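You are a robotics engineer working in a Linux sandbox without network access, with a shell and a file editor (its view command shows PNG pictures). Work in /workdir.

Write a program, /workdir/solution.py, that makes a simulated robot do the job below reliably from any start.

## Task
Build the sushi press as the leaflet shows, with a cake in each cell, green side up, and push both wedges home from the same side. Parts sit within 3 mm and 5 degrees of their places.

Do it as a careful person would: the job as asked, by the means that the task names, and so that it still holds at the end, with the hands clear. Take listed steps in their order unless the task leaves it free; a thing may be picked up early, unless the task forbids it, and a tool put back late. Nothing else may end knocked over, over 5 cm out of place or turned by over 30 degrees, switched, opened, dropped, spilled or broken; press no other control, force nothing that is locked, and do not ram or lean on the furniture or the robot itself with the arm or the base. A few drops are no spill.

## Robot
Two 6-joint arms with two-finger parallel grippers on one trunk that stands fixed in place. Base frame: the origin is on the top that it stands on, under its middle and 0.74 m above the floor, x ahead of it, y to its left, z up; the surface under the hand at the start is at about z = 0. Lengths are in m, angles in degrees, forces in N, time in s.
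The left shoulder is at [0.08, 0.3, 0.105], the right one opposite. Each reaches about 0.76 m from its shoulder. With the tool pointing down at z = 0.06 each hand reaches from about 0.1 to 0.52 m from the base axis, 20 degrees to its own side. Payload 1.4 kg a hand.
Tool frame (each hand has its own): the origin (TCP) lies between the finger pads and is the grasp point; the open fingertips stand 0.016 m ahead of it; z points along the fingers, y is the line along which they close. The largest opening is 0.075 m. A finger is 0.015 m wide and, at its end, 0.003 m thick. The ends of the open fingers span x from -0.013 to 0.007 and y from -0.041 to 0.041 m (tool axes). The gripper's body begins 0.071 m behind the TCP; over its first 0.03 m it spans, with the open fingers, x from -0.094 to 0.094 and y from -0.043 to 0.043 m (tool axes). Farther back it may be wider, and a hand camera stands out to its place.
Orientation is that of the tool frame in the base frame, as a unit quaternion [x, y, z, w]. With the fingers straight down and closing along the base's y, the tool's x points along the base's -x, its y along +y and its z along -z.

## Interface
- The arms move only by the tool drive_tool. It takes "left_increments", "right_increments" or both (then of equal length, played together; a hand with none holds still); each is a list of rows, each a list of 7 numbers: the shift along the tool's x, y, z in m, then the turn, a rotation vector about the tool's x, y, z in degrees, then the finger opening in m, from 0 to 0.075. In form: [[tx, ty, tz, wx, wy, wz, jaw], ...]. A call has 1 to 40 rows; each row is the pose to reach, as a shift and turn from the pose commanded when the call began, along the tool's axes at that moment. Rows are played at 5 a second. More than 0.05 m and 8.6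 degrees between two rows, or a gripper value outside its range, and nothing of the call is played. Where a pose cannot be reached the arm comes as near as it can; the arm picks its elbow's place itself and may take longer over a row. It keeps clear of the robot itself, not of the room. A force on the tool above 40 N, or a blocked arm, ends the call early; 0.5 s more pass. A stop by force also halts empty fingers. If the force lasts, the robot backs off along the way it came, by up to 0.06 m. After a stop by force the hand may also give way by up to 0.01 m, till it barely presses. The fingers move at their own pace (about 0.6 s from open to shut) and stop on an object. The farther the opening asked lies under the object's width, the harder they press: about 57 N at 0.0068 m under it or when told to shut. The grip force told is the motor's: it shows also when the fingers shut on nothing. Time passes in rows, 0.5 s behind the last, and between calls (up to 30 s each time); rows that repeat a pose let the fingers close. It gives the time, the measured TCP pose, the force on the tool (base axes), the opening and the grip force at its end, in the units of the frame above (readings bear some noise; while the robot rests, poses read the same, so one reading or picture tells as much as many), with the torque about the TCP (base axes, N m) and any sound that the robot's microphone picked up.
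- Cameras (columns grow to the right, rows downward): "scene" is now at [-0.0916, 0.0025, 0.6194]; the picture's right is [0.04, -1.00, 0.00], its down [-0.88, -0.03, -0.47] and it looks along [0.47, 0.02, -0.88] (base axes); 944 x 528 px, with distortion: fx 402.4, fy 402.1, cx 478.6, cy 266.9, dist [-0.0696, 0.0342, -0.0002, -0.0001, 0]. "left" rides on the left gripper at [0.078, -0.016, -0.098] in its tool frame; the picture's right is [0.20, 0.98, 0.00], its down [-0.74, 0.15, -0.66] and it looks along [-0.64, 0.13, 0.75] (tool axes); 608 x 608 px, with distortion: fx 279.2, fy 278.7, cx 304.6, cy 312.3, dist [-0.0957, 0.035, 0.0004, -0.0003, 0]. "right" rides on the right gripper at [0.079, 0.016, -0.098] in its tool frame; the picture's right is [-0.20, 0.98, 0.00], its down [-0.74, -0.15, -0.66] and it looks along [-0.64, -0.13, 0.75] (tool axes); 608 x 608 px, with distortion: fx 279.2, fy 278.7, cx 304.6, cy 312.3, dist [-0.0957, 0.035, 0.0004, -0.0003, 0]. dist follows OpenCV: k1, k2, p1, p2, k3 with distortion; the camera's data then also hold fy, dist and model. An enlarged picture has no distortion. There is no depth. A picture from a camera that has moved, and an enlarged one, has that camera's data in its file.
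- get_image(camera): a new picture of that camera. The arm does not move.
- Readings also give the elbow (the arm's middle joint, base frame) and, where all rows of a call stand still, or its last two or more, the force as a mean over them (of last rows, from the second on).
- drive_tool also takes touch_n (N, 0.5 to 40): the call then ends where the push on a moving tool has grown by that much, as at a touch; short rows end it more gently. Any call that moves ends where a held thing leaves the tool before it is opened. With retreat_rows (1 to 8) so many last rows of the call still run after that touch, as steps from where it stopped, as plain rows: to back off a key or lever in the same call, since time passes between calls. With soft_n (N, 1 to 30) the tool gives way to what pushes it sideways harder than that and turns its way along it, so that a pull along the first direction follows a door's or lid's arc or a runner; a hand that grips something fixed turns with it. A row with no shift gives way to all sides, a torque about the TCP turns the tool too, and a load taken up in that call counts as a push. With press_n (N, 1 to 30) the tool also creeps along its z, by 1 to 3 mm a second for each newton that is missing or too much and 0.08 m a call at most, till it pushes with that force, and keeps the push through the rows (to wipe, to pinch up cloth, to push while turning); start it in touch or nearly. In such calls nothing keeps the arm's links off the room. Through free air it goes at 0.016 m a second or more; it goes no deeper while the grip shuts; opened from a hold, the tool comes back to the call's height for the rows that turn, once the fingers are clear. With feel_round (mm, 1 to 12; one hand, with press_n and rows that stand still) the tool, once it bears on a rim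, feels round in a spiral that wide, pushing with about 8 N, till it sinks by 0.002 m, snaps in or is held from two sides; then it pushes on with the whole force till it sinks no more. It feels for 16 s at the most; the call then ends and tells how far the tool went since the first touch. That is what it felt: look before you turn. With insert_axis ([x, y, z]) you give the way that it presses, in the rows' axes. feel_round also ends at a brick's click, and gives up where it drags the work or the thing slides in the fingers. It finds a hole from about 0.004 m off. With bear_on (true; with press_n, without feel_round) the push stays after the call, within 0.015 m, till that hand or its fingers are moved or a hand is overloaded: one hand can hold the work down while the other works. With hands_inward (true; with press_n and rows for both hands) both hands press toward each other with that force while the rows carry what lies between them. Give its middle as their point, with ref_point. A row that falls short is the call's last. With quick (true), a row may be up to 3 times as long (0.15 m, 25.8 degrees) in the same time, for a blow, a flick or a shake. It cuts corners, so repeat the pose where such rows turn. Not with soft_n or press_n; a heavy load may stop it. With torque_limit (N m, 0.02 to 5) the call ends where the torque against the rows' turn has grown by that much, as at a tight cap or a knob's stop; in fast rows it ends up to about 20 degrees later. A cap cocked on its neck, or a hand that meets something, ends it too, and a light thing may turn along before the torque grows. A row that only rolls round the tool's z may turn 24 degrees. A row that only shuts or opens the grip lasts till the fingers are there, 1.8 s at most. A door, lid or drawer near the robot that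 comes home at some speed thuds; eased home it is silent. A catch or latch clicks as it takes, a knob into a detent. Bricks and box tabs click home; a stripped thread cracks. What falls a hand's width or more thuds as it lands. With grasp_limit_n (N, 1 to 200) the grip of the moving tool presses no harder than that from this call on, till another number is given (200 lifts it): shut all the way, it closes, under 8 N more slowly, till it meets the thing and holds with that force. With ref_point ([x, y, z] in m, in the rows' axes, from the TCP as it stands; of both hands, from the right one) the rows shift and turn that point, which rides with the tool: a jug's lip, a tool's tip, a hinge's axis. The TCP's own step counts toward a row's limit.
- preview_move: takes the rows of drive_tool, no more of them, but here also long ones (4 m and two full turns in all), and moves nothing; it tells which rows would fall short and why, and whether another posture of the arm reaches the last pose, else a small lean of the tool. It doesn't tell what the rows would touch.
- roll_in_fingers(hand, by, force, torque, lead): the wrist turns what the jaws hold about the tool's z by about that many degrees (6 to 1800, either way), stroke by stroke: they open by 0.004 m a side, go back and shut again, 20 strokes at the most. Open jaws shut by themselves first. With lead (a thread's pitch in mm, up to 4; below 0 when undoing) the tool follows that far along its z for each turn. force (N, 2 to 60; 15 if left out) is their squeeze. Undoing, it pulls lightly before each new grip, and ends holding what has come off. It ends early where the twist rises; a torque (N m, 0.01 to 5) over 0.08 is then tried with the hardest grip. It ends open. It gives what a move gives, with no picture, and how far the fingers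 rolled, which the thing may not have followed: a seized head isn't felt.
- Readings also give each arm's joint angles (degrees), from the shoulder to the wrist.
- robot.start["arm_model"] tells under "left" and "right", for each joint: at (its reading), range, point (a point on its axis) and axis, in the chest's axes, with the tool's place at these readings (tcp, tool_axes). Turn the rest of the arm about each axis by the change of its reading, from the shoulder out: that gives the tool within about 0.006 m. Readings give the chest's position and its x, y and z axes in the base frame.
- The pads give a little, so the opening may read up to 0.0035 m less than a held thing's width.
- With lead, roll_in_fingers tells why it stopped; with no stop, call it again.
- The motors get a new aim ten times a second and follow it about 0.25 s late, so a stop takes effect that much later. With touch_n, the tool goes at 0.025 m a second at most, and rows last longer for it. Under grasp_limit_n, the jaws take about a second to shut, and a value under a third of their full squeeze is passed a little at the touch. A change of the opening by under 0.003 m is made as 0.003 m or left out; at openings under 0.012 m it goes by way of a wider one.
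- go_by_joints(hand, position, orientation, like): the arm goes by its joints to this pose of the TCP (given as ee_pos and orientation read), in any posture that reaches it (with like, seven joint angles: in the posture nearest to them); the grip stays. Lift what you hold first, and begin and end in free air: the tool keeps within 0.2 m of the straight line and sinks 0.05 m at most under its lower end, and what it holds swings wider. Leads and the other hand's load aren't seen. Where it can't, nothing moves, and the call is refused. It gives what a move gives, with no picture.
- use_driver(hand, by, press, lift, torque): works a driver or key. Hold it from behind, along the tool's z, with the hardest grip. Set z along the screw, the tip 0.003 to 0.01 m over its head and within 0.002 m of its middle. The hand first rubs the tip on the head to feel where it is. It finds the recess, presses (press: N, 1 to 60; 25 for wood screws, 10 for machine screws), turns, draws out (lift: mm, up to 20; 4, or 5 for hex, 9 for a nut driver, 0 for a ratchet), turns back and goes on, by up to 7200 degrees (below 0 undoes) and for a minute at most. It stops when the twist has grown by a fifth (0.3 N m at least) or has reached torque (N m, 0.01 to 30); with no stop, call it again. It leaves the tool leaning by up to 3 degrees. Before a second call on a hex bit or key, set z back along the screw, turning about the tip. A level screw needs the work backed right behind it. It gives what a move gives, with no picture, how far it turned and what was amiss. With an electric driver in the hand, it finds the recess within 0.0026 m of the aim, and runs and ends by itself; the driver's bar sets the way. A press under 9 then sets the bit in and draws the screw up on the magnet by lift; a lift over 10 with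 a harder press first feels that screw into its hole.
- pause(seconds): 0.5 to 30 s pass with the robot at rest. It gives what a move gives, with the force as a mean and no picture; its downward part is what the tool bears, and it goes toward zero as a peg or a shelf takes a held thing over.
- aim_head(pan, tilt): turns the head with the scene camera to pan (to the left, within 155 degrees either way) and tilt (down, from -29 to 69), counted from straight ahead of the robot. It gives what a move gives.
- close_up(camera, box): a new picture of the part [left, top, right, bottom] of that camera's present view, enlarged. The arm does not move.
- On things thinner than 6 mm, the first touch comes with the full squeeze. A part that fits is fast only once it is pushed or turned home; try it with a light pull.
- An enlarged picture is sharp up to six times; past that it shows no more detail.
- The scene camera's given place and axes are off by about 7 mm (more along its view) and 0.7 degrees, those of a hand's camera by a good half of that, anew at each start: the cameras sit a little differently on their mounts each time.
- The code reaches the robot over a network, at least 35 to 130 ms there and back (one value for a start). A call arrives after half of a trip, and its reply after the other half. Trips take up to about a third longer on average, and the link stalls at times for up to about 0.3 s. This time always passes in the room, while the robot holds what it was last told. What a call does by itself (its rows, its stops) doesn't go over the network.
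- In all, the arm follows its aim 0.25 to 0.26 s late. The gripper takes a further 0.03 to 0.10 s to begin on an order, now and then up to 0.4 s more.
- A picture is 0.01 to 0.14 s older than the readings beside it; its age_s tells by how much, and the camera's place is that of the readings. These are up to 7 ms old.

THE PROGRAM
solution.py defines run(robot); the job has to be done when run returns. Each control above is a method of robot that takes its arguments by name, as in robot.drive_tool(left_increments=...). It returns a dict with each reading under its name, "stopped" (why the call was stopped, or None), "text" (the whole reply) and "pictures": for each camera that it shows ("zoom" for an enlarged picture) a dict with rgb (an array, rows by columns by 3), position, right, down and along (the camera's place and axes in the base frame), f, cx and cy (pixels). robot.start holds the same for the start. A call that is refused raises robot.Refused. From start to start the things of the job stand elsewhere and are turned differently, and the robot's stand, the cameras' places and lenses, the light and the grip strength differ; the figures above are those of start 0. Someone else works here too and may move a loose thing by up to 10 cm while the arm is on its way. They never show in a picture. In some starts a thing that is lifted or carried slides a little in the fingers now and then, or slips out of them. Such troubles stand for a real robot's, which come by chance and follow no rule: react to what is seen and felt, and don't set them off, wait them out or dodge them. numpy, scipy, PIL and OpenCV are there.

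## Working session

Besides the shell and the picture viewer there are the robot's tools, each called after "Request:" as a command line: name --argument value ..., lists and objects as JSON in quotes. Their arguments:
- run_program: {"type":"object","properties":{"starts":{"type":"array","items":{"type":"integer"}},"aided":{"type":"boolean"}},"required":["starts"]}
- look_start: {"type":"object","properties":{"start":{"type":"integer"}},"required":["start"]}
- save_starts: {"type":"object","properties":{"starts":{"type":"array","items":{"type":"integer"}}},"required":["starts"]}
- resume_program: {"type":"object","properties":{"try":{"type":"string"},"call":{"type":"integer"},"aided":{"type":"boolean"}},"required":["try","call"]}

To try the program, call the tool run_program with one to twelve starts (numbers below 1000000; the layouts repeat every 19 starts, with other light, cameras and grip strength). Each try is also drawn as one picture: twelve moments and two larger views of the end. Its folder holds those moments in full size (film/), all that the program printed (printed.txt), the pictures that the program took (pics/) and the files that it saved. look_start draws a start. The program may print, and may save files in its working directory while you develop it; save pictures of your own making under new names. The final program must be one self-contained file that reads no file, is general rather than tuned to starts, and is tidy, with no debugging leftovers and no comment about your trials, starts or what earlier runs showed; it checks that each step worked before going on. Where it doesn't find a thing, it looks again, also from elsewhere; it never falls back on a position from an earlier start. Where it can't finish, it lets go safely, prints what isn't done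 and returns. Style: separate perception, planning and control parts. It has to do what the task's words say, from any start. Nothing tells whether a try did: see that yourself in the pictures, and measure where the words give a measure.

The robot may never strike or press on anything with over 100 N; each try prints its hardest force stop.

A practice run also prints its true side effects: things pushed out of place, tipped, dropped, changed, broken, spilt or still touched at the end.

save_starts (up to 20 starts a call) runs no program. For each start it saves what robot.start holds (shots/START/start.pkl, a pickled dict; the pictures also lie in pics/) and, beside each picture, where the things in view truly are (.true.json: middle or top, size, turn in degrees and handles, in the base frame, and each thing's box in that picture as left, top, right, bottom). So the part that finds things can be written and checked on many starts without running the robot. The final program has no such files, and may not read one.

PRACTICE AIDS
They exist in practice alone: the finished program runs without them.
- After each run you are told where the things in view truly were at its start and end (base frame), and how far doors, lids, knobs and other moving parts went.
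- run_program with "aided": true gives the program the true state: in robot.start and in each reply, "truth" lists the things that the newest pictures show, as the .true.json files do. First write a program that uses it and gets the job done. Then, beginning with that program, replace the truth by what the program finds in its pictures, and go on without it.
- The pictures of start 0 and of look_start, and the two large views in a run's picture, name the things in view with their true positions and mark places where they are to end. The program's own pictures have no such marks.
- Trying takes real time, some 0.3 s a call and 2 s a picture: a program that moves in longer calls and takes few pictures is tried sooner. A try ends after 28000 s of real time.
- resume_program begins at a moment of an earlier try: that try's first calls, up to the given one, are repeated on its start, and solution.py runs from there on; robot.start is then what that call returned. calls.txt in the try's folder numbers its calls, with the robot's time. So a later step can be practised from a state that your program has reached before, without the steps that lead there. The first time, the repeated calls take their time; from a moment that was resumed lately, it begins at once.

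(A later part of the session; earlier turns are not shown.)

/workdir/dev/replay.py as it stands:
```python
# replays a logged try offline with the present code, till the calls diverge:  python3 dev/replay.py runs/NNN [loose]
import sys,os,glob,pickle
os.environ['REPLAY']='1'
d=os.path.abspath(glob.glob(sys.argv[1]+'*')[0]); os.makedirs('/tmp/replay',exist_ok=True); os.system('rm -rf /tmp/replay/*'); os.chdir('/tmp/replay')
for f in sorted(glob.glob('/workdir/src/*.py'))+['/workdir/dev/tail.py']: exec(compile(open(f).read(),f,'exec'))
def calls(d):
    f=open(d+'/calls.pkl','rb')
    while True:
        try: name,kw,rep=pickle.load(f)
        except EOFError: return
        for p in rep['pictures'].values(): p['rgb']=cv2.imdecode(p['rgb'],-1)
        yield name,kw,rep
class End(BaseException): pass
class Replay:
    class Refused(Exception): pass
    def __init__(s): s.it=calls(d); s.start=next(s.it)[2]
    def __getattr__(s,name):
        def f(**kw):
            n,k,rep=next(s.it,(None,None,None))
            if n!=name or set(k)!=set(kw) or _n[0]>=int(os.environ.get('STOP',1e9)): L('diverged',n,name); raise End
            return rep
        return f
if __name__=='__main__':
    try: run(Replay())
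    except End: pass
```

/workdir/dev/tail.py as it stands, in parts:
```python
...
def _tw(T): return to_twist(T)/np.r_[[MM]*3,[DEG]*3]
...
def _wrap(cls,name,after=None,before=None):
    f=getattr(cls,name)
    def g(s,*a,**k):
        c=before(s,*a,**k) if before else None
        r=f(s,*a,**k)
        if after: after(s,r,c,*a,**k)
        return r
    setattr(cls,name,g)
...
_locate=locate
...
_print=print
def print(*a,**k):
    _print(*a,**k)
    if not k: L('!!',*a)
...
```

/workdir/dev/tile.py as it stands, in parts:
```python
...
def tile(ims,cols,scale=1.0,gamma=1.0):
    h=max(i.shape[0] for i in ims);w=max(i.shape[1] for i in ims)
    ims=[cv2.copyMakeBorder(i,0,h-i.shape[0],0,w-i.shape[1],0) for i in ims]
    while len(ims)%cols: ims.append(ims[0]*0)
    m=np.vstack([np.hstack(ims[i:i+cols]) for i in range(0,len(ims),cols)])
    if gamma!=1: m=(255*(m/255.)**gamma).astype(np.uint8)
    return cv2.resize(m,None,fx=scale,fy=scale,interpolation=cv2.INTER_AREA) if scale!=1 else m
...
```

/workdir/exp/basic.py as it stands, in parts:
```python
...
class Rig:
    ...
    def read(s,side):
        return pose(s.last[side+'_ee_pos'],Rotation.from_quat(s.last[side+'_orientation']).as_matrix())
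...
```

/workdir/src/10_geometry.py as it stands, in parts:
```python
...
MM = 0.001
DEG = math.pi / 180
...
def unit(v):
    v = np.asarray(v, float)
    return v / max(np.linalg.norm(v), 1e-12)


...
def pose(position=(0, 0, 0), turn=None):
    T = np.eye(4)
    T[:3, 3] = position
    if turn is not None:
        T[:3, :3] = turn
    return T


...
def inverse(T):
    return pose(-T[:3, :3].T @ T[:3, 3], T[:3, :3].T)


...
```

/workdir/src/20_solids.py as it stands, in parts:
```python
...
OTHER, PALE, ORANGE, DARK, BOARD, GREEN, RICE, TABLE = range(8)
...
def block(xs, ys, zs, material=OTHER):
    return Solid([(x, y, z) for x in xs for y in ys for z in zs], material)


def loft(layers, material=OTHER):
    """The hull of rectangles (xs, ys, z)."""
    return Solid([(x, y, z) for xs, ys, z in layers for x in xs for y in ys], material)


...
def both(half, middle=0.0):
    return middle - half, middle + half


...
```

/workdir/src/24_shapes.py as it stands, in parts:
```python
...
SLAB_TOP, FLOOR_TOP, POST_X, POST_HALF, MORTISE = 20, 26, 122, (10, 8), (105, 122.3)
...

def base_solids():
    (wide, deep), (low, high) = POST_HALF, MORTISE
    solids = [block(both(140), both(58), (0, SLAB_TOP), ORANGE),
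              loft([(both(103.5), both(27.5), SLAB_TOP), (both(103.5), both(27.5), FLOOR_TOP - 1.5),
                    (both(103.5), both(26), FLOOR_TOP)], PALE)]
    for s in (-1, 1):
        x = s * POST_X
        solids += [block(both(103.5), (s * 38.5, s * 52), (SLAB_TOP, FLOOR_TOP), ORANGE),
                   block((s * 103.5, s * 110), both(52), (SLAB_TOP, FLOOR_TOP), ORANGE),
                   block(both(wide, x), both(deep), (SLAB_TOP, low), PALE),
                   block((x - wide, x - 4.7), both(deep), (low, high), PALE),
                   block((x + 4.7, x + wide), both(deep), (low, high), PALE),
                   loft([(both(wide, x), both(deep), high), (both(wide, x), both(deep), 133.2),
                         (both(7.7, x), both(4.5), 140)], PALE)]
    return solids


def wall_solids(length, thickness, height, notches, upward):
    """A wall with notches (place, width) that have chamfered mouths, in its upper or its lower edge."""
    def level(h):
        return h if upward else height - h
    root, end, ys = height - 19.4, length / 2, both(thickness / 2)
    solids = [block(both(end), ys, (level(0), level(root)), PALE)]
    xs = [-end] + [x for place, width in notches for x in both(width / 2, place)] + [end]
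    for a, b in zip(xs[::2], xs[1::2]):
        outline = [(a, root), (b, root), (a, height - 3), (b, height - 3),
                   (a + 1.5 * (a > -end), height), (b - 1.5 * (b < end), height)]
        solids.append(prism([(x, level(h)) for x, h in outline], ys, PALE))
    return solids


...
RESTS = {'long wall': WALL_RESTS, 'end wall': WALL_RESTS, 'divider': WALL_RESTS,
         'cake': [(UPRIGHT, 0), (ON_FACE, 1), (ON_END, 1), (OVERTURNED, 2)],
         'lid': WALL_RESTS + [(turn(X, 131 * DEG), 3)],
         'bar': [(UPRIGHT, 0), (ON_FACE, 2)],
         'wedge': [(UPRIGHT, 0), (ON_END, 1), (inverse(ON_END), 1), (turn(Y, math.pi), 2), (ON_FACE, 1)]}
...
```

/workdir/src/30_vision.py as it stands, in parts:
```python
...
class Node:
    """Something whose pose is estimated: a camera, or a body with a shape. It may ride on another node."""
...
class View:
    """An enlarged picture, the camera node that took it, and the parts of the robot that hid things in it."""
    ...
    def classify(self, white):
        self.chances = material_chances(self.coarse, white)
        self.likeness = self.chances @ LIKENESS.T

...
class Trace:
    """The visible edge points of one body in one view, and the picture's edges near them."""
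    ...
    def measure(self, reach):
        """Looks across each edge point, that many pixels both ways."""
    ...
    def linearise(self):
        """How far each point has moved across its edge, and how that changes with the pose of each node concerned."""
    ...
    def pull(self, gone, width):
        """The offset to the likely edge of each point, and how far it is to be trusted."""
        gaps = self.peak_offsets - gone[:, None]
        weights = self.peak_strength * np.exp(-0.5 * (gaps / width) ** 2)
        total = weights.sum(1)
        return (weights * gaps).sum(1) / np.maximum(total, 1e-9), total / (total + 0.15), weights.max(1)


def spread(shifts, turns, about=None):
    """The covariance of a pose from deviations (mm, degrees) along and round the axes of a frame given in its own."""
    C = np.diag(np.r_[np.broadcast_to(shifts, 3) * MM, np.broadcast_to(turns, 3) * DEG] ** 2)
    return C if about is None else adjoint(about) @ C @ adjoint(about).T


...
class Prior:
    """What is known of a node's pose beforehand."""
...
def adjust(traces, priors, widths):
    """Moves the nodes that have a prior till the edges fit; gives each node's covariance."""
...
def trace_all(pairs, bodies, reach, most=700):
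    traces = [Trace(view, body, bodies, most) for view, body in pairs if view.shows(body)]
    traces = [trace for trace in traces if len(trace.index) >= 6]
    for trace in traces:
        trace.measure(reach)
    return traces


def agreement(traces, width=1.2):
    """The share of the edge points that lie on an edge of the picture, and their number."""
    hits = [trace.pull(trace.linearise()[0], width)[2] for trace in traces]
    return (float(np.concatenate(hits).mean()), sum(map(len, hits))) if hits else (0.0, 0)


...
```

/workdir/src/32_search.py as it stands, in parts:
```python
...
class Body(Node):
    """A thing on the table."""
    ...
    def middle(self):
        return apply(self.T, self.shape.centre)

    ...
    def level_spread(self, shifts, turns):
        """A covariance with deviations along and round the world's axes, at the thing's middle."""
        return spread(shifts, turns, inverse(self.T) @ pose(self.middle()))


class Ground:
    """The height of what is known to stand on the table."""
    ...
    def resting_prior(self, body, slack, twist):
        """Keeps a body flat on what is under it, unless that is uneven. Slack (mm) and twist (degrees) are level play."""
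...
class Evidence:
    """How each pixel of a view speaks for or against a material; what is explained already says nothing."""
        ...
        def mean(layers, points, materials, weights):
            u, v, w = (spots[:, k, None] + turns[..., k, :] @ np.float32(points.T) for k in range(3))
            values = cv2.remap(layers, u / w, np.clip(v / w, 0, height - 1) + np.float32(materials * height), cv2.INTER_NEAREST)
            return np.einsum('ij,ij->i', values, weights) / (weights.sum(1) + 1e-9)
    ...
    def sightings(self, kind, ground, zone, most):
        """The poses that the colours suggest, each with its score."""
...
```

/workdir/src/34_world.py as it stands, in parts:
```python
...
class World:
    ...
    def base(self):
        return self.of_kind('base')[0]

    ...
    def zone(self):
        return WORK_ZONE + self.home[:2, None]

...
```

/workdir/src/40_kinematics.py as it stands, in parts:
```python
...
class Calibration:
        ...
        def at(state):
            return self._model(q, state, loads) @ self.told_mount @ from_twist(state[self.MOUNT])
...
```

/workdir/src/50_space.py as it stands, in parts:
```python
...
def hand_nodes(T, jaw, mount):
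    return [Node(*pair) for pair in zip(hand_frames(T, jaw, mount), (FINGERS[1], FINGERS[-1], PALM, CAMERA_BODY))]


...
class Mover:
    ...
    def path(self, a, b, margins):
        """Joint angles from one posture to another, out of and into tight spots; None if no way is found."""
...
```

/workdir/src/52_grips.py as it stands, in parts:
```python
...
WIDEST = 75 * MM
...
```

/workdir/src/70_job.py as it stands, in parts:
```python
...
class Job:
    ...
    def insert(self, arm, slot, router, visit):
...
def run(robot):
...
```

View /workdir/dev/a.png

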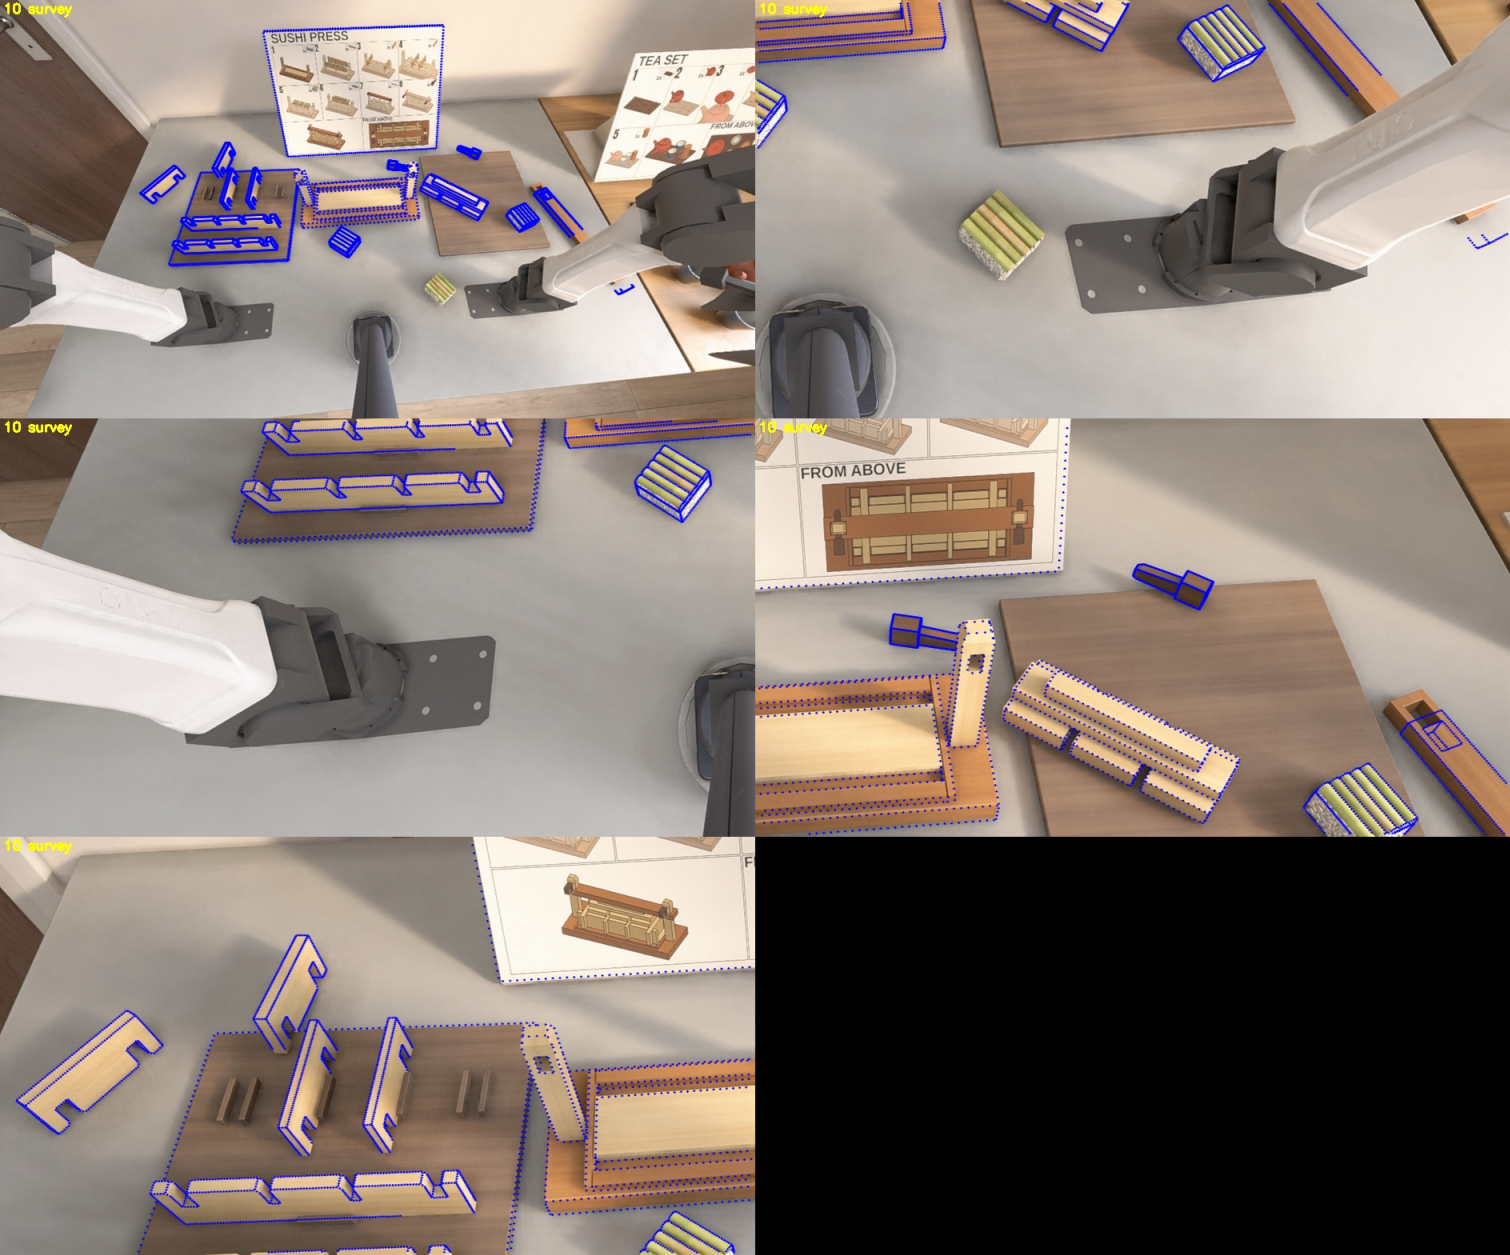

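```bash
cd /workdir && cat > dev/r1.py <<'E'
import sys
sys.argv=[sys.argv[0]]+sys.argv[1:]
__name__='x'
exec(open('/workdir/dev/replay.py').read())
os.environ['STOP']='10'
try: run(Replay())
except End: pass
job=_job[0]; w=job.world; views=_views[-5:]
print([b.kind for b in w.bodies])
vs=[]
for v in views:
    col=np.array([(0,0,0),(140,230,255),(0,130,255),(20,40,90),(90,90,160),(0,220,0),(255,255,255),(128,128,128)],np.float32)
    vs.append(np.hstack([cv2.resize(v.rgb[...,::-1],v.chances.shape[1::-1]),(v.chances@col).astype(np.uint8)]))
cv2.imwrite('/workdir/dev/a.png',np.vstack(vs))
print(job.eyes.whites)
known=[b for b in w.bodies if b.kind in('base','mould board')]
for kind in ('cake board','cake','bar'):
    kn=known if kind!='cake board' else known[:1]
    g=Ground(kn)
    for n,v in enumerate(views):
        ev=Evidence(v,kn,views[:n])
        for s,k,T in sorted(ev.sightings(kind,g,w.zone(),5),key=lambda s:-s[0])[:4]:
            b=Body(k,T); m=b.middle()/MM
            pr=g.resting_prior(b,2 + 0.02 * b.shape.radius / MM, min(6.0, 0.25 / b.shape.radius))
            r=_locate([(x,b) for x in views],kn+[b],pr,2)
            _print(kind,n,'%.2f'%s,m,'%.0f'%(math.atan2(T[1,0],T[0,0])/DEG),'->',b.middle()/MM,'%.2f/%d'%r[:2])
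E
python3 dev/r1.py runs/010
```

```text
['base', 'mould board', 'leaflet', 'long wall', 'long wall', 'cake', 'lid', 'cake', 'bar', 'end wall', 'end wall', 'divider', 'divider', 'wedge', 'wedge']
{'scene': [array([150.5, 143.1, 136.7], dtype=float32)]}
cake board 0 0.55 [320.3 303.5   4. ] -3 -> [317.8 324.2   3.9] 0.50/672
cake board 0 0.52 [ 310.7 -293.1    4. ] 91 -> [ 313.5 -292.9    3.5] 0.59/657
cake board 0 0.49 [ 418.9 -368.6    4. ] 139 -> [ 418.4 -369.8    4. ] 0.08/624
cake board 0 0.48 [ 379.3 -307.     4. ] 177 -> [ 371.3 -311.7    3.7] 0.14/794
cake 0 0.73 [ 246.7 -380.    14.9] 115 -> [ 242.6 -380.1   14.4] 0.65/956
cake 0 0.72 [  90.  -147.5   14.9] 35 -> [  87.  -151.1   14.9] 0.26/768
cake 0 0.63 [ 238.4 -382.4   14.9] 22 -> [ 242.9 -384.    15.2] 0.26/999
cake 0 0.62 [ 243.6 -387.5   14.9] 153 -> [ 242.6 -385.5   14.8] 0.22/965
bar 0 0.45 [ 555.3 -607.1    7. ] 0 -> [ 543.9 -604.     6.7] 0.25/802
bar 0 0.44 [ 287.3 -456.7   15. ] 21 -> [ 286.3 -458.1   15.1] 0.37/956
bar 0 0.37 [ 271.4 -464.    15. ] -160 -> [ 271.5 -463.    15.1] 0.39/901
bar 0 0.36 [ 256.  -476.1    7. ] 18 -> [ 256.3 -476.1    6.9] 0.54/864
```

View /workdir/dev/a.png

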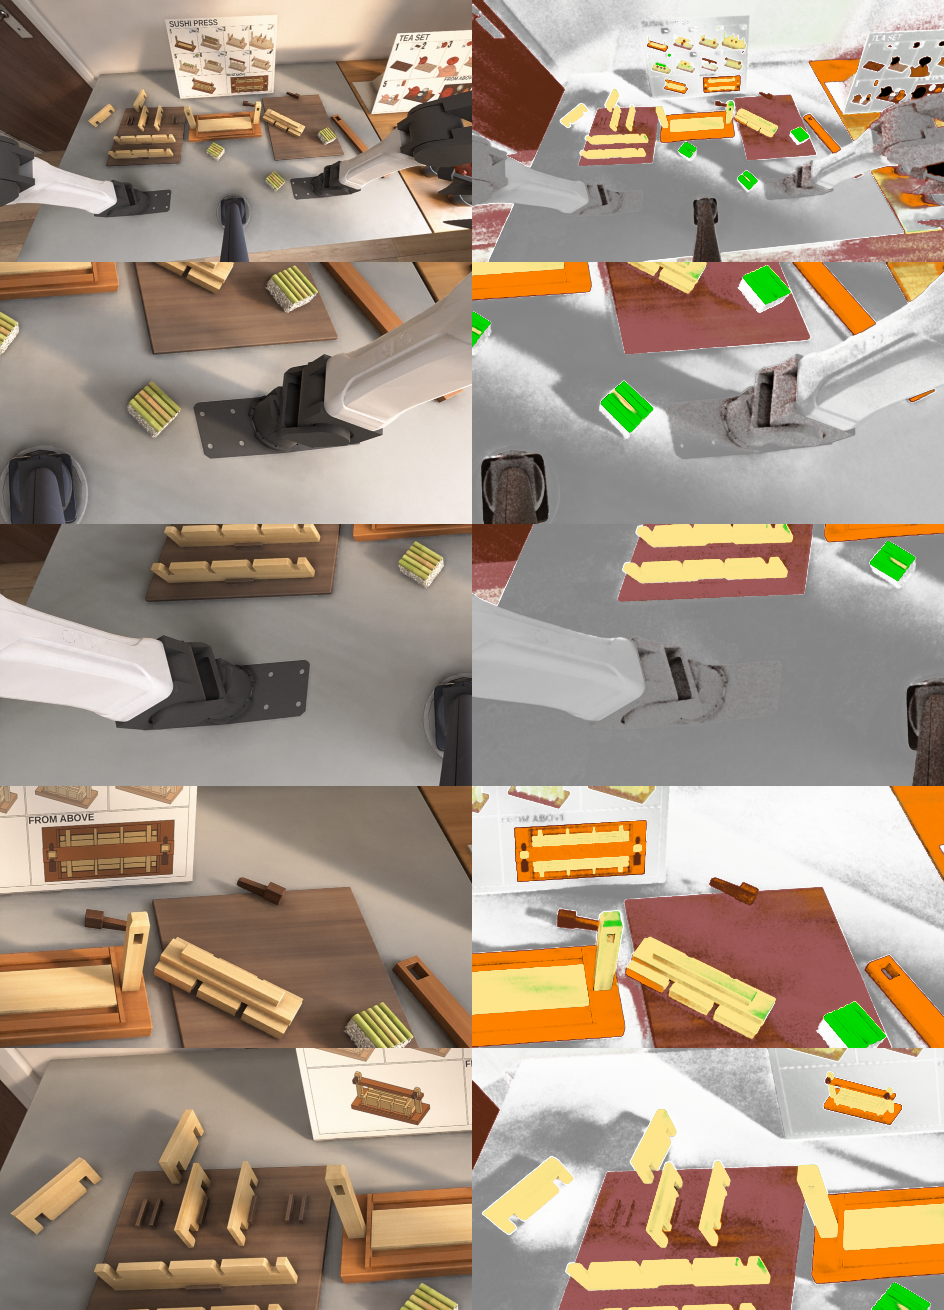

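```bash
cd /workdir && cat > dev/r2.py <<'E'
import sys
__name__='x'
exec(open('/workdir/dev/replay.py').read())
os.environ['STOP']='169'
try: run(Replay())
except End: pass
job=_job[0]; w=job.world
v=[x for x in _views if x.camera is job.eyes.scene]
v=_views[-1]
_print(v.focal,v.middle,v.size,[x.focal for x in _views])
def show(v,name):
    t=trace_all([(v,w.base)],w.bodies,4)[0]
    h=t.pull(t.linearise()[0],1.2)[2]
    im=cv2.resize(np.ascontiguousarray(v.rgb[...,::-1]),None,fx=1.6,fy=1.6,interpolation=cv2.INTER_CUBIC)
    for u,x in zip(t.origin,h): cv2.circle(im,tuple(np.round(((u+.5)*1.6-.5)*16).astype(int)),16,(255*float(x),0,255*(1-float(x))),-1,cv2.LINE_AA,4)
    _print(h.mean()); cv2.imwrite(name,im)
show(v,'/workdir/dev/a.png')
pickle.dump(None,open('/tmp/x','wb'))
E
time python3 dev/r2.py runs/010; tail -3 /tmp/replay/dev.txt
```

```text
far long wall: the press is not where it was.
[1703. 1703.] [621.6 359.9] [944 523] [array([937.9, 937.9]), array([1305.8, 1305.8]), array([1206.2, 1206.2]), array([368.2, 368.2]), array([1703., 1703.])]
0.45870028019624526
  89  461 #169     check False 0.46/834 [0. 0. 0. 0. 0. 0.]
  89  461 #169 !! far long wall: the press is not where it was.
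  89  461 #169 diverged close_up close_up
real	1m34.645s
user	1m49.759s
sys	0m1.789s
```

View /workdir/dev/a.png

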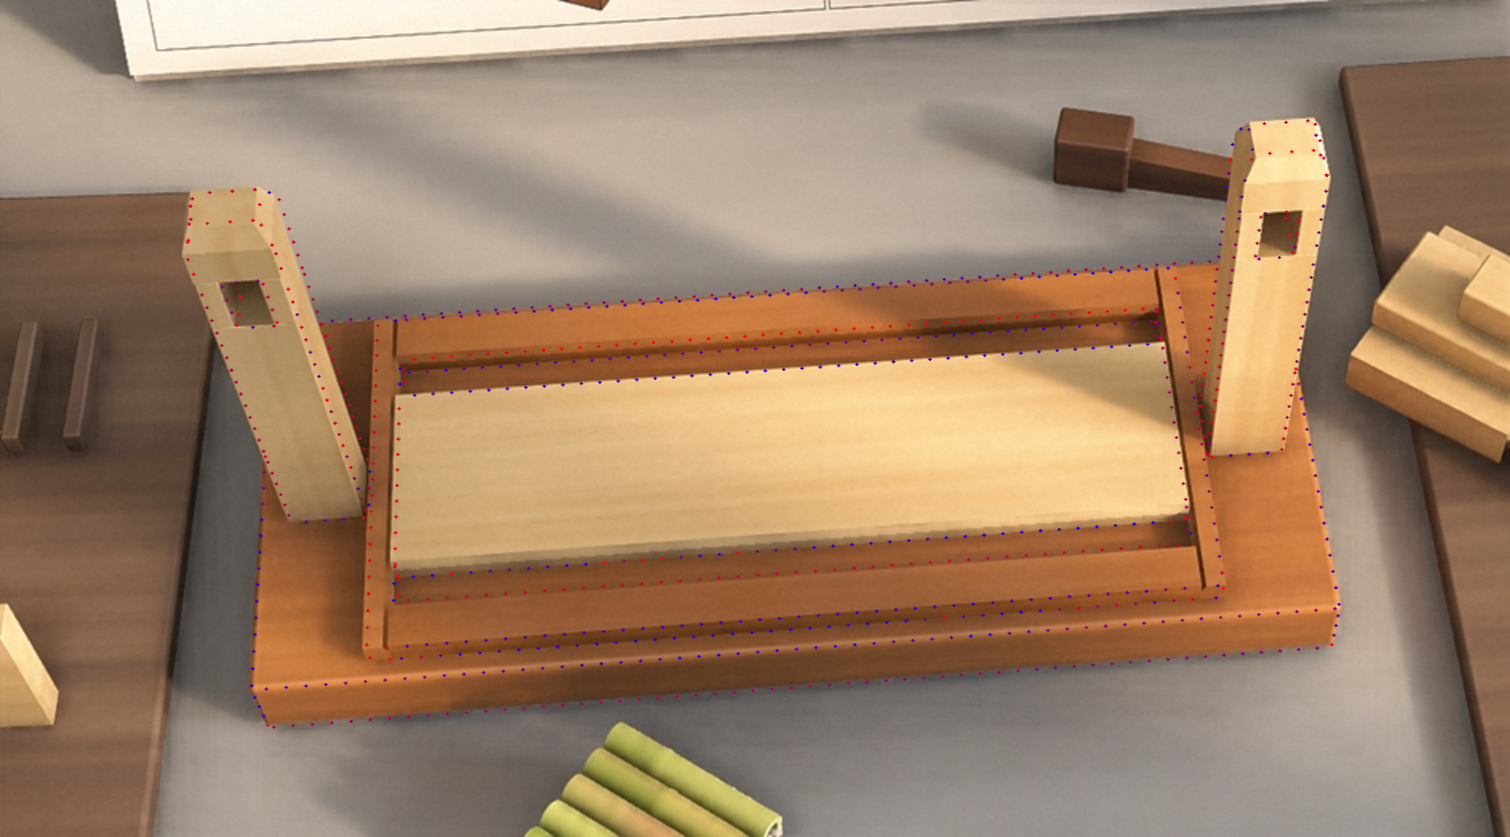

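```bash
cd /workdir && cat >> dev/r2.py <<'E'
b=w.base; T0=b.T
for name,pr in (('flat',b.level_spread((2,2,.01),(.01,.01,1))),('free',b.level_spread(4,1))):
    b.T=T0
    r=_locate([(v,b)],w.bodies,Prior(b,pr),2); _print(name,r[:2],_tw(inverse(T0)@b.T))
show(v,'/workdir/dev/a.png')
E
sed -i "s/os.environ\['STOP'\]='169'/os.environ['STOP']='169'/" dev/r2.py; time python3 dev/r2.py runs/010
```

```text
far long wall: the press is not where it was.
[1703. 1703.] [621.6 359.9] [944 523] [array([937.9, 937.9]), array([1305.8, 1305.8]), array([1206.2, 1206.2]), array([368.2, 368.2]), array([1703., 1703.])]
0.45870028019624526
flat (0.464059754344985, 834) [-0.   0.1  0.   0.   0.   0. ]
free (0.5887428004237999, 834) [-0.1 -1.9  3.3  0.1  0.  -0. ]
0.5874891197527959
real	1m38.028s
user	1m52.623s
sys	0m2.319s
```

View /workdir/dev/a.png

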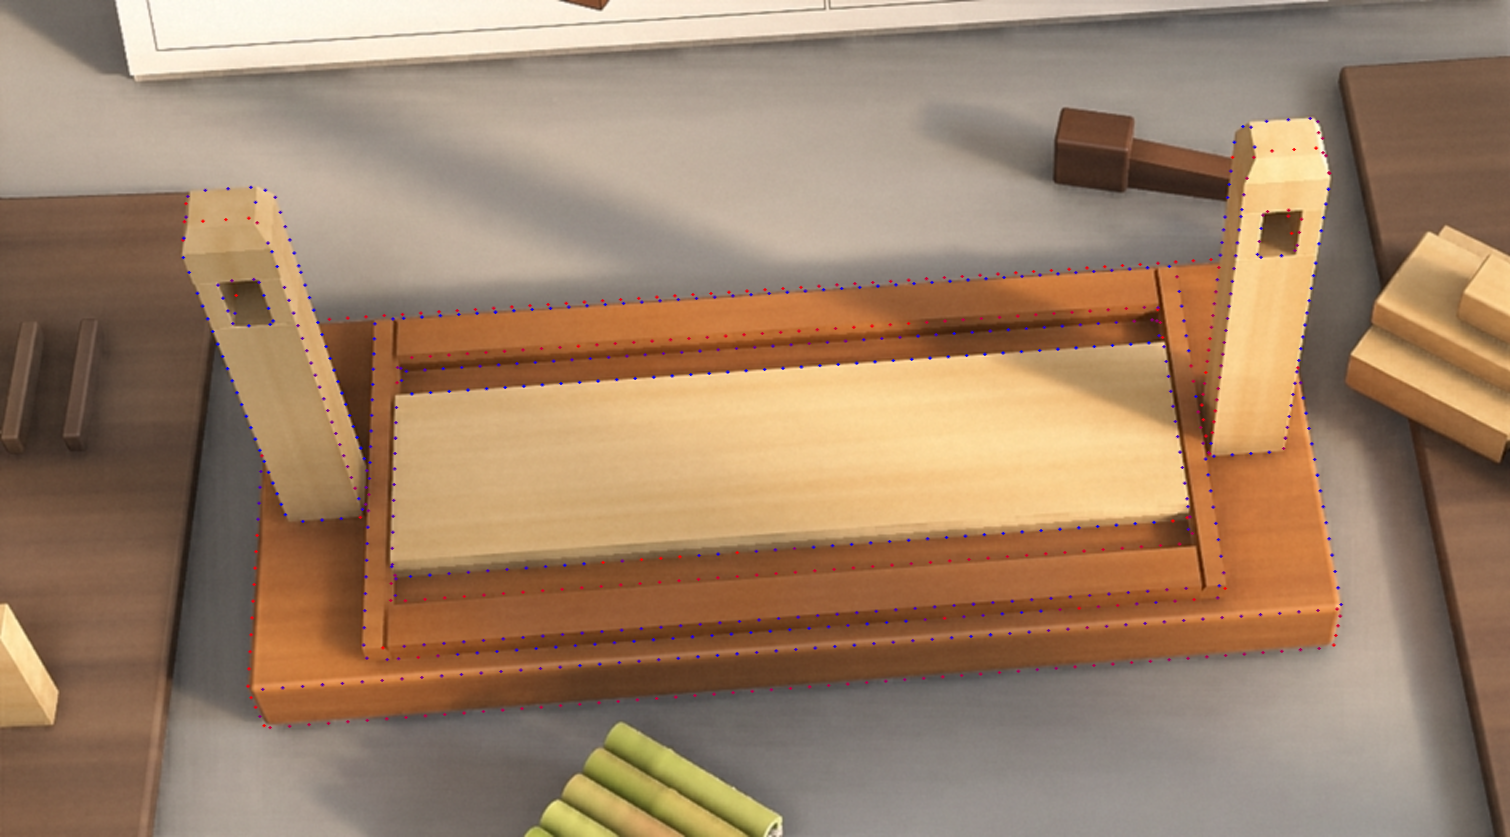

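```bash
cd /workdir && cat > dev/r3.py <<'E'
import sys
__name__='x'
exec(open('/workdir/dev/replay.py').read())
os.environ['STOP']='52'
store=[]
_wrap(Eyes,'fit_press',lambda s,r,c,arm,views,**k:store.append((views[0].rgb,views[0].focal,views[0].middle,inverse(s.world.base.T)@arm.camera.T,s.whites[arm.side],[(inverse(s.world.base.T)@n.T,n.shape.solids) for n in views[0].screens],[(inverse(s.world.base.T)@b.T,b.kind) for b in s.world.bodies[1:]])))
try: run(Replay())
except End: pass
pickle.dump([(a,b,c,d,e,None,g) for a,b,c,d,e,f,g in store],open('/workdir/dev/press_views.pkl','wb'))
from dev.tile import tile
cv2.imwrite('/workdir/dev/a.png',tile([np.ascontiguousarray(s[0][...,::-1]) for s in store],4,0.62,0.8))
E
sed -i 's/^import sys$/import sys; sys.path.insert(0,"\/workdir")/' dev/r3.py; time python3 dev/r3.py runs/010
```

```text
real	1m10.610s
user	1m19.328s
sys	0m3.307s
```

View /workdir/dev/a.png

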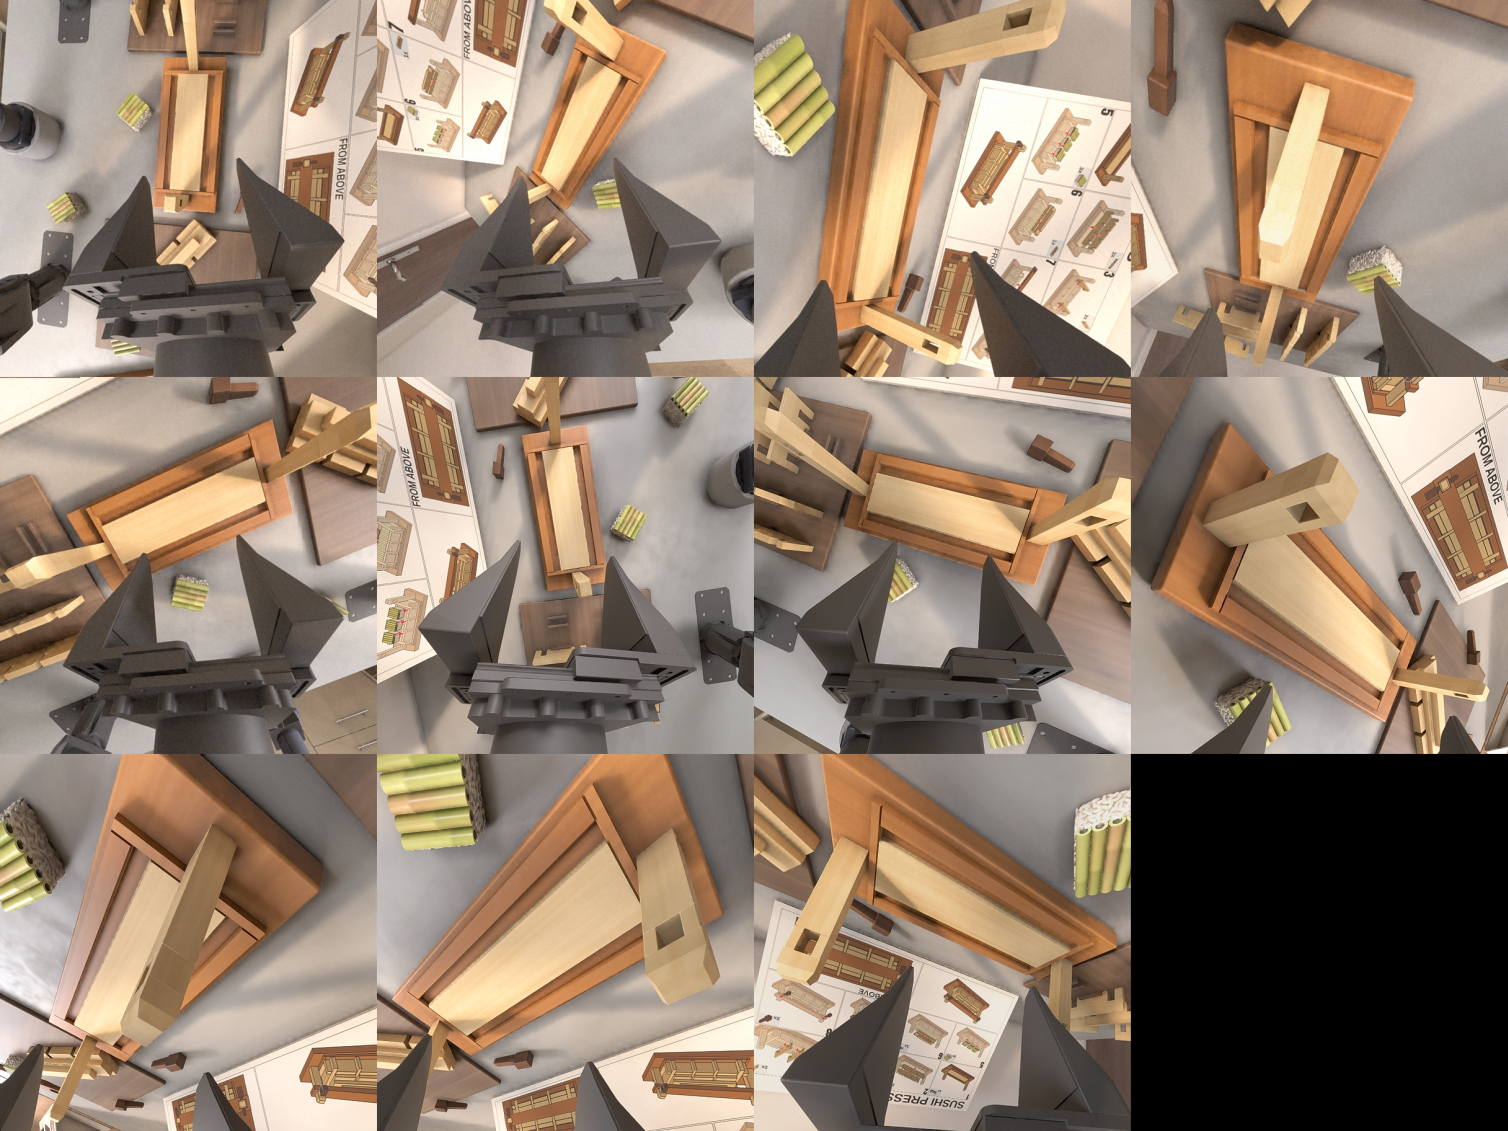

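```bash
cd /workdir && cat > dev/m1.py <<'E'
# residual of each edge class of the base over many views
import sys,glob,pickle; sys.path.insert(0,'/workdir')
for f in sorted(glob.glob('/workdir/src/*.py')): exec(compile(open(f).read(),f,'exec'))
np.set_printoptions(precision=2,suppress=True,linewidth=200)
base=Body('base',np.eye(4)); sh=base.shape
views=[]
for rgb,f,m,C,whites,_,others in pickle.load(open('dev/press_views.pkl','rb')):
    cam=Node(C); side='right' if len(views)<5 else 'left'
    import json
    v=View(dict(rgb=rgb,f=f[0],cx=m[0]+.5,cy=m[1]+.5),cam); v.classify(np.median(whites,axis=0))
    mount=pose((.0785,.016 if side=='right' else -.016,-.098),np.column_stack([unit([-.2 if side=='right' else .2,.98,0]),unit([-.74,-.15 if side=='right' else .15,-.66]),unit([-.64,-.13 if side=='right' else .13,.75])]))
    v.screens=hand_nodes(C@inverse(mount),WIDEST,mount)[:3]; v.slack=5*MM
    views.append((v,[base]+[Body(k,T) for T,k in others if k in RESTS]))
sgn=np.where(sh.points<0,-1,1); sgn[:,2]=1
P=sh.points*sgn; Tn=sh.tangents*sgn; Tn*=np.sign(Tn@[1,.1,.01])[:,None]
foot=P-Tn*(P*Tn).sum(1,keepdims=True)
keys=[tuple(np.round(np.r_[a/MM,b],1)+0.) for a,b in zip(foot,Tn)]
cls={k:i for i,k in enumerate(sorted(set(keys)))}; ci=np.array([cls[k] for k in keys])
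orig=sh.points.copy(); off=np.zeros((len(cls),3))
for it in range(int(sys.argv[1])):
    A=np.zeros((len(cls),3,3)); b=np.zeros((len(cls),3)); hit=np.zeros(len(cls)); n=np.zeros(len(cls)); ag=[]
    for v,bodies in views:
        cur=sh.points.copy(); sh.points=orig
        t=Trace(v,base,bodies,3000); sh.points=cur; t.points=cur[t.index]
        for reach in (5,):
            t.measure(reach); adjust([t],[Prior(v.camera,spread(5,1))],[2,1.5,1.2,1.2,1])
        t.measure(6); gone,sl=t.linearise(); gap,trust,h=t.pull(gone,1.8); ag.append(agreement([t])[0])
        J=sl[base][:,:3]*sgn[t.index]*MM; c=ci[t.index]
        np.add.at(A,c,trust[:,None,None]*J[:,:,None]*J[:,None]); np.add.at(b,c,(trust*gap)[:,None]*J); np.add.at(hit,c,t.pull(gone,1.2)[2]); np.add.at(n,c,1)
    print(np.array(ag),'%.3f'%np.mean(ag))
    if it==0: hit0=hit/np.maximum(n,1)
    off+=np.linalg.solve(A+8*np.eye(3),(b-8*off)[...,None])[...,0]
    sh.points=orig+off[ci]*sgn*MM
for k,i in cls.items():
    if n[i]>25: print(np.array(k[:3]),np.array(k[3:]),'n',int(n[i]),'hit %.2f->%.2f'%(hit0[i],hit[i]/n[i]),off[i])
E
python3 dev/m1.py 6
```

```text
[0.69 0.62 0.58 0.61 0.62 0.68 0.73 0.6  0.5  0.63 0.63] 0.625
[0.72 0.64 0.65 0.62 0.67 0.7  0.76 0.64 0.5  0.67 0.69] 0.661
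[0.74 0.66 0.66 0.64 0.69 0.7  0.75 0.63 0.49 0.67 0.71] 0.667
[0.74 0.66 0.66 0.66 0.69 0.71 0.75 0.63 0.51 0.67 0.71] 0.673
[0.75 0.67 0.68 0.67 0.69 0.72 0.75 0.64 0.52 0.69 0.72] 0.681
[0.75 0.67 0.69 0.67 0.7  0.72 0.76 0.65 0.52 0.7  0.73] 0.687
[  0.    4.5 140. ] [1. 0. 0.] n 143 hit 0.18->0.46 [-0.    1.   -1.28]
[ 0.  8. 20.] [1. 0. 0.] n 152 hit 0.69->0.75 [-0.   -0.34  0.16]
[  0.   8. 105.] [1. 0. 0.] n 79 hit 0.56->0.57 [-0.   -0.32 -0.34]
[  0.    8.  122.3] [1. 0. 0.] n 63 hit 0.39->0.46 [-0.   -0.   -0.56]
[  0.    8.  133.2] [1. 0. 0.] n 86 hit 0.61->0.65 [ 0.    0.05 -0.41]
[ 0. 26. 26.] [1. 0. 0.] n 166 hit 0.79->0.79 [0.   0.29 0.41]
[ 0.  27.5 20. ] [1. 0. 0.] n 654 hit 0.81->0.80 [ 0.   -0.62 -0.28]
[ 0.  27.5 24.5] [1. 0. 0.] n 1040 hit 0.84->0.87 [ 0.   -0.46  0.83]
[ 0.  38.5 20. ] [1. 0. 0.] n 1236 hit 0.51->0.67 [0.   1.11 1.99]
[ 0.  38.5 26. ] [1. 0. 0.] n 1729 hit 0.52->0.65 [ 0.    0.56 -0.67]
[ 0. 52. 20.] [1. 0. 0.] n 478 hit 0.60->0.59 [-0.   -0.87 -0.94]
[ 0. 52. 26.] [1. 0. 0.] n 1766 hit 0.71->0.70 [ 0.   -0.04  0.1 ]
[ 0. 58.  0.] [1. 0. 0.] n 567 hit 0.65->0.84 [-0.   -0.33  0.93]
[ 0. 58. 20.] [1. 0. 0.] n 2003 hit 0.69->0.74 [-0.   -0.46 -0.9 ]
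[71.1 70.3 12.2] [ 0.3 -0.4  0.9] n 99 hit 0.49->0.50 [ 0.36  0.07 -0.08]
[103.5   0.   20. ] [0. 1. 0.] n 126 hit 0.25->0.37 [1.77 0.   1.59]
[103.5   0.   26. ] [0. 1. 0.] n 634 hit 0.63->0.66 [ 0.95 -0.   -0.17]
[103.5  26.   26. ] [ 0.   0.7 -0.7] n 30 hit 0.52->0.70 [ 0.64 -0.16 -0.16]
[103.5  27.5   0. ] [0. 0. 1.] n 27 hit 0.41->0.48 [ 0.41 -0.34 -0.  ]
[103.5  38.5   0. ] [0. 0. 1.] n 43 hit 0.32->0.45 [0.82 1.01 0.  ]
[110.   0.  20.] [0. 1. 0.] n 147 hit 0.39->0.50 [-0.63  0.   -0.97]
[110.   0.  26.] [0. 1. 0.] n 813 hit 0.60->0.65 [ 0.21 -0.    0.06]
[110.  52.   0.] [0. 0. 1.] n 29 hit 0.36->0.36 [ 0.39  0.08 -0.  ]
[112.   0.  20.] [0. 1. 0.] n 30 hit 0.59->0.58 [-0.13 -0.   -0.01]
[112.   8.   0.] [0. 0. 1.] n 1397 hit 0.59->0.60 [ 0.23  0.02 -0.  ]
[114.3   0.  140. ] [0. 1. 0.] n 51 hit 0.21->0.48 [ 0.15 -0.   -1.37]
[117.3   8.    0. ] [0. 0. 1.] n 119 hit 0.55->0.57 [ 0.05 -0.13 -0.  ]
[126.7   0.  105. ] [0. 1. 0.] n 29 hit 0.14->0.19 [-0.01 -0.   -0.42]
[126.7   8.    0. ] [0. 0. 1.] n 120 hit 0.48->0.51 [ 0.  -0.2 -0. ]
[129.7   0.  140. ] [0. 1. 0.] n 37 hit 0.33->0.60 [-0.13 -0.   -1.44]
[132.   8.   0.] [0. 0. 1.] n 943 hit 0.66->0.67 [ 0.01 -0.06 -0.  ]
[140.   0.   0.] [0. 1. 0.] n 125 hit 0.70->0.70 [-0.3   0.    0.38]
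[140.   0.  20.] [0. 1. 0.] n 720 hit 0.64->0.76 [-0.06  0.   -0.7 ]
[140.  58.   0.] [0. 0. 1.] n 100 hit 0.59->0.65 [-0.84 -0.23  0.  ]
[152.7  39.5  72. ] [ 0.3  0.4 -0.9] n 60 hit 0.40->0.50 [-0.27  0.1  -0.04]
```

```bash
cd /workdir && python3 - <<'E'
import re
p='src/24_shapes.py'; s=open(p).read()
a=s.index('def base_solids'); b=s.index('def wall_solids')
s=s[:a]+'''def base_solids():
    (wide, deep), (low, high), root, neck = POST_HALF, MORTISE, SLAB_TOP - 0.6, FLOOR_TOP - 3
    solids = [block(both(139.6), both(57.6), (0.7, root), ORANGE),
              loft([(both(103.5), both(half), z) for half, z in ((27.3, root), (27.3, neck), (26.2, FLOOR_TOP))], PALE)]
    for s in (-1, 1):
        x, levels = s * POST_X, ((0, root), (0, neck), (1.3, FLOOR_TOP))
        solids += [loft([(both(103.5), (s * (38.6 + chamfer), s * 52), z) for chamfer, z in levels], ORANGE),
                   loft([((s * (103.5 + chamfer), s * 110), both(52), z) for chamfer, z in levels], ORANGE),
                   block(both(wide, x), both(deep), (root, low), PALE),
                   block((x - wide, x - 4.7), both(deep), (low, high), PALE),
                   block((x + 4.7, x + wide), both(deep), (low, high), PALE),
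                   loft([(both(wide, x), both(deep), high), (both(wide, x), both(deep), 133.2),
                         (both(7.7, x), both(5.4), 139.2)], PALE)]
    return solids


'''+s[b:]
open(p,'w').write(s)
E
python3 dev/m1.py 5
```

```text
[0.72 0.62 0.63 0.63 0.67 0.74 0.75 0.67 0.49 0.7  0.7 ] 0.665
[0.75 0.63 0.66 0.64 0.71 0.75 0.77 0.68 0.51 0.71 0.72] 0.685
[0.76 0.63 0.66 0.67 0.72 0.75 0.76 0.66 0.51 0.7  0.72] 0.685
[0.76 0.63 0.66 0.68 0.72 0.75 0.76 0.66 0.52 0.69 0.72] 0.686
[0.76 0.64 0.66 0.68 0.72 0.75 0.75 0.65 0.52 0.69 0.71] 0.686
[  0.    5.4 139.2] [1. 0. 0.] n 147 hit 0.35->0.47 [-0.    0.16 -0.9 ]
[ 0.   8.  19.4] [1. 0. 0.] n 150 hit 0.63->0.75 [-0.   -0.3   0.63]
[  0.   8. 105.] [1. 0. 0.] n 79 hit 0.52->0.57 [-0.   -0.28 -0.66]
[  0.    8.  122.3] [1. 0. 0.] n 63 hit 0.38->0.46 [-0.    0.03 -0.91]
[  0.    8.  133.2] [1. 0. 0.] n 78 hit 0.61->0.60 [ 0.   -0.01 -0.69]
[ 0.  26.2 26. ] [1. 0. 0.] n 1701 hit 0.68->0.74 [-0.    0.57 -0.03]
[ 0.  27.3 19.4] [1. 0. 0.] n 655 hit 0.75->0.81 [ 0.   -0.35  0.32]
[ 0.  27.3 23. ] [1. 0. 0.] n 716 hit 0.87->0.89 [ 0.   -0.14  0.78]
[ 0.  38.6 19.4] [1. 0. 0.] n 1239 hit 0.51->0.57 [ 0.   1.6 -1.1]
[ 0.  38.6 23. ] [1. 0. 0.] n 401 hit 0.77->0.85 [0.   0.42 0.83]
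[ 0.  39.9 26. ] [1. 0. 0.] n 1727 hit 0.73->0.71 [ 0.   -0.68 -0.52]
[ 0.  52.  19.4] [1. 0. 0.] n 476 hit 0.60->0.60 [ 0.   -0.85 -0.56]
[ 0. 52. 26.] [1. 0. 0.] n 1767 hit 0.76->0.74 [0.   0.01 0.12]
[ 0.  57.6  0.7] [1. 0. 0.] n 565 hit 0.80->0.84 [0.   0.12 0.35]
[ 0.  57.6 19.4] [1. 0. 0.] n 1986 hit 0.72->0.74 [ 0.   -0.08 -0.44]
[62.4 64.1  3.8] [ 0.3 -0.4  0.9] n 98 hit 0.47->0.56 [ 0.4  -0.24 -0.26]
[103.5   0.   19.4] [0. 1. 0.] n 142 hit 0.25->0.33 [ 1.67 -0.    1.49]
[103.5   0.   23. ] [0. 1. 0.] n 140 hit 0.73->0.70 [0.4  0.   1.54]
[103.5   0.   26. ] [0. 1. 0.] n 620 hit 0.82->0.71 [0.64 0.   0.16]
[103.5  24.1 -10.4] [0.  0.4 0.9] n 36 hit 0.51->0.47 [ 0.16 -0.32  0.14]
[103.5  31.5  11.5] [ 0.   0.3 -0.9] n 30 hit 0.61->0.60 [0.22 0.2  0.07]
[104.8   0.   26. ] [0. 1. 0.] n 822 hit 0.50->0.46 [-0.34 -0.    0.05]
[110.    0.   19.4] [0. 1. 0.] n 147 hit 0.32->0.48 [-0.68 -0.   -0.49]
[110.   0.  26.] [0. 1. 0.] n 815 hit 0.64->0.65 [ 0.11  0.   -0.03]
[110.  52.   0.] [0. 0. 1.] n 29 hit 0.37->0.33 [ 0.25  0.14 -0.  ]
[112.    0.   19.4] [0. 1. 0.] n 30 hit 0.59->0.61 [-0.15  0.    0.01]
[112.   8.   0.] [0. 0. 1.] n 1392 hit 0.59->0.60 [0.18 0.03 0.  ]
[114.3   0.  139.2] [0. 1. 0.] n 68 hit 0.28->0.54 [ 0.28 -0.   -0.93]
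[117.3   8.    0. ] [0. 0. 1.] n 119 hit 0.54->0.54 [ 0.04 -0.1   0.  ]
[126.7   0.  105. ] [0. 1. 0.] n 29 hit 0.10->0.17 [-0.07  0.   -0.59]
[126.7   8.    0. ] [0. 0. 1.] n 120 hit 0.47->0.49 [ 0.   -0.21 -0.  ]
[129.7   0.  139.2] [0. 1. 0.] n 50 hit 0.34->0.63 [-0.09 -0.   -1.03]
[132.   8.   0.] [0. 0. 1.] n 945 hit 0.66->0.67 [-0.04 -0.06  0.  ]
[139.6   0.    0.7] [0. 1. 0.] n 125 hit 0.54->0.74 [0.13 0.   0.21]
[139.6   0.   19.4] [0. 1. 0.] n 718 hit 0.70->0.75 [ 0.21  0.   -0.08]
[139.6  57.6   0. ] [0. 0. 1.] n 90 hit 0.63->0.68 [-0.76  0.1   0.  ]
[154.7  33.7  73.9] [ 0.3  0.4 -0.9] n 59 hit 0.47->0.56 [-0.25 -0.25 -0.21]
```

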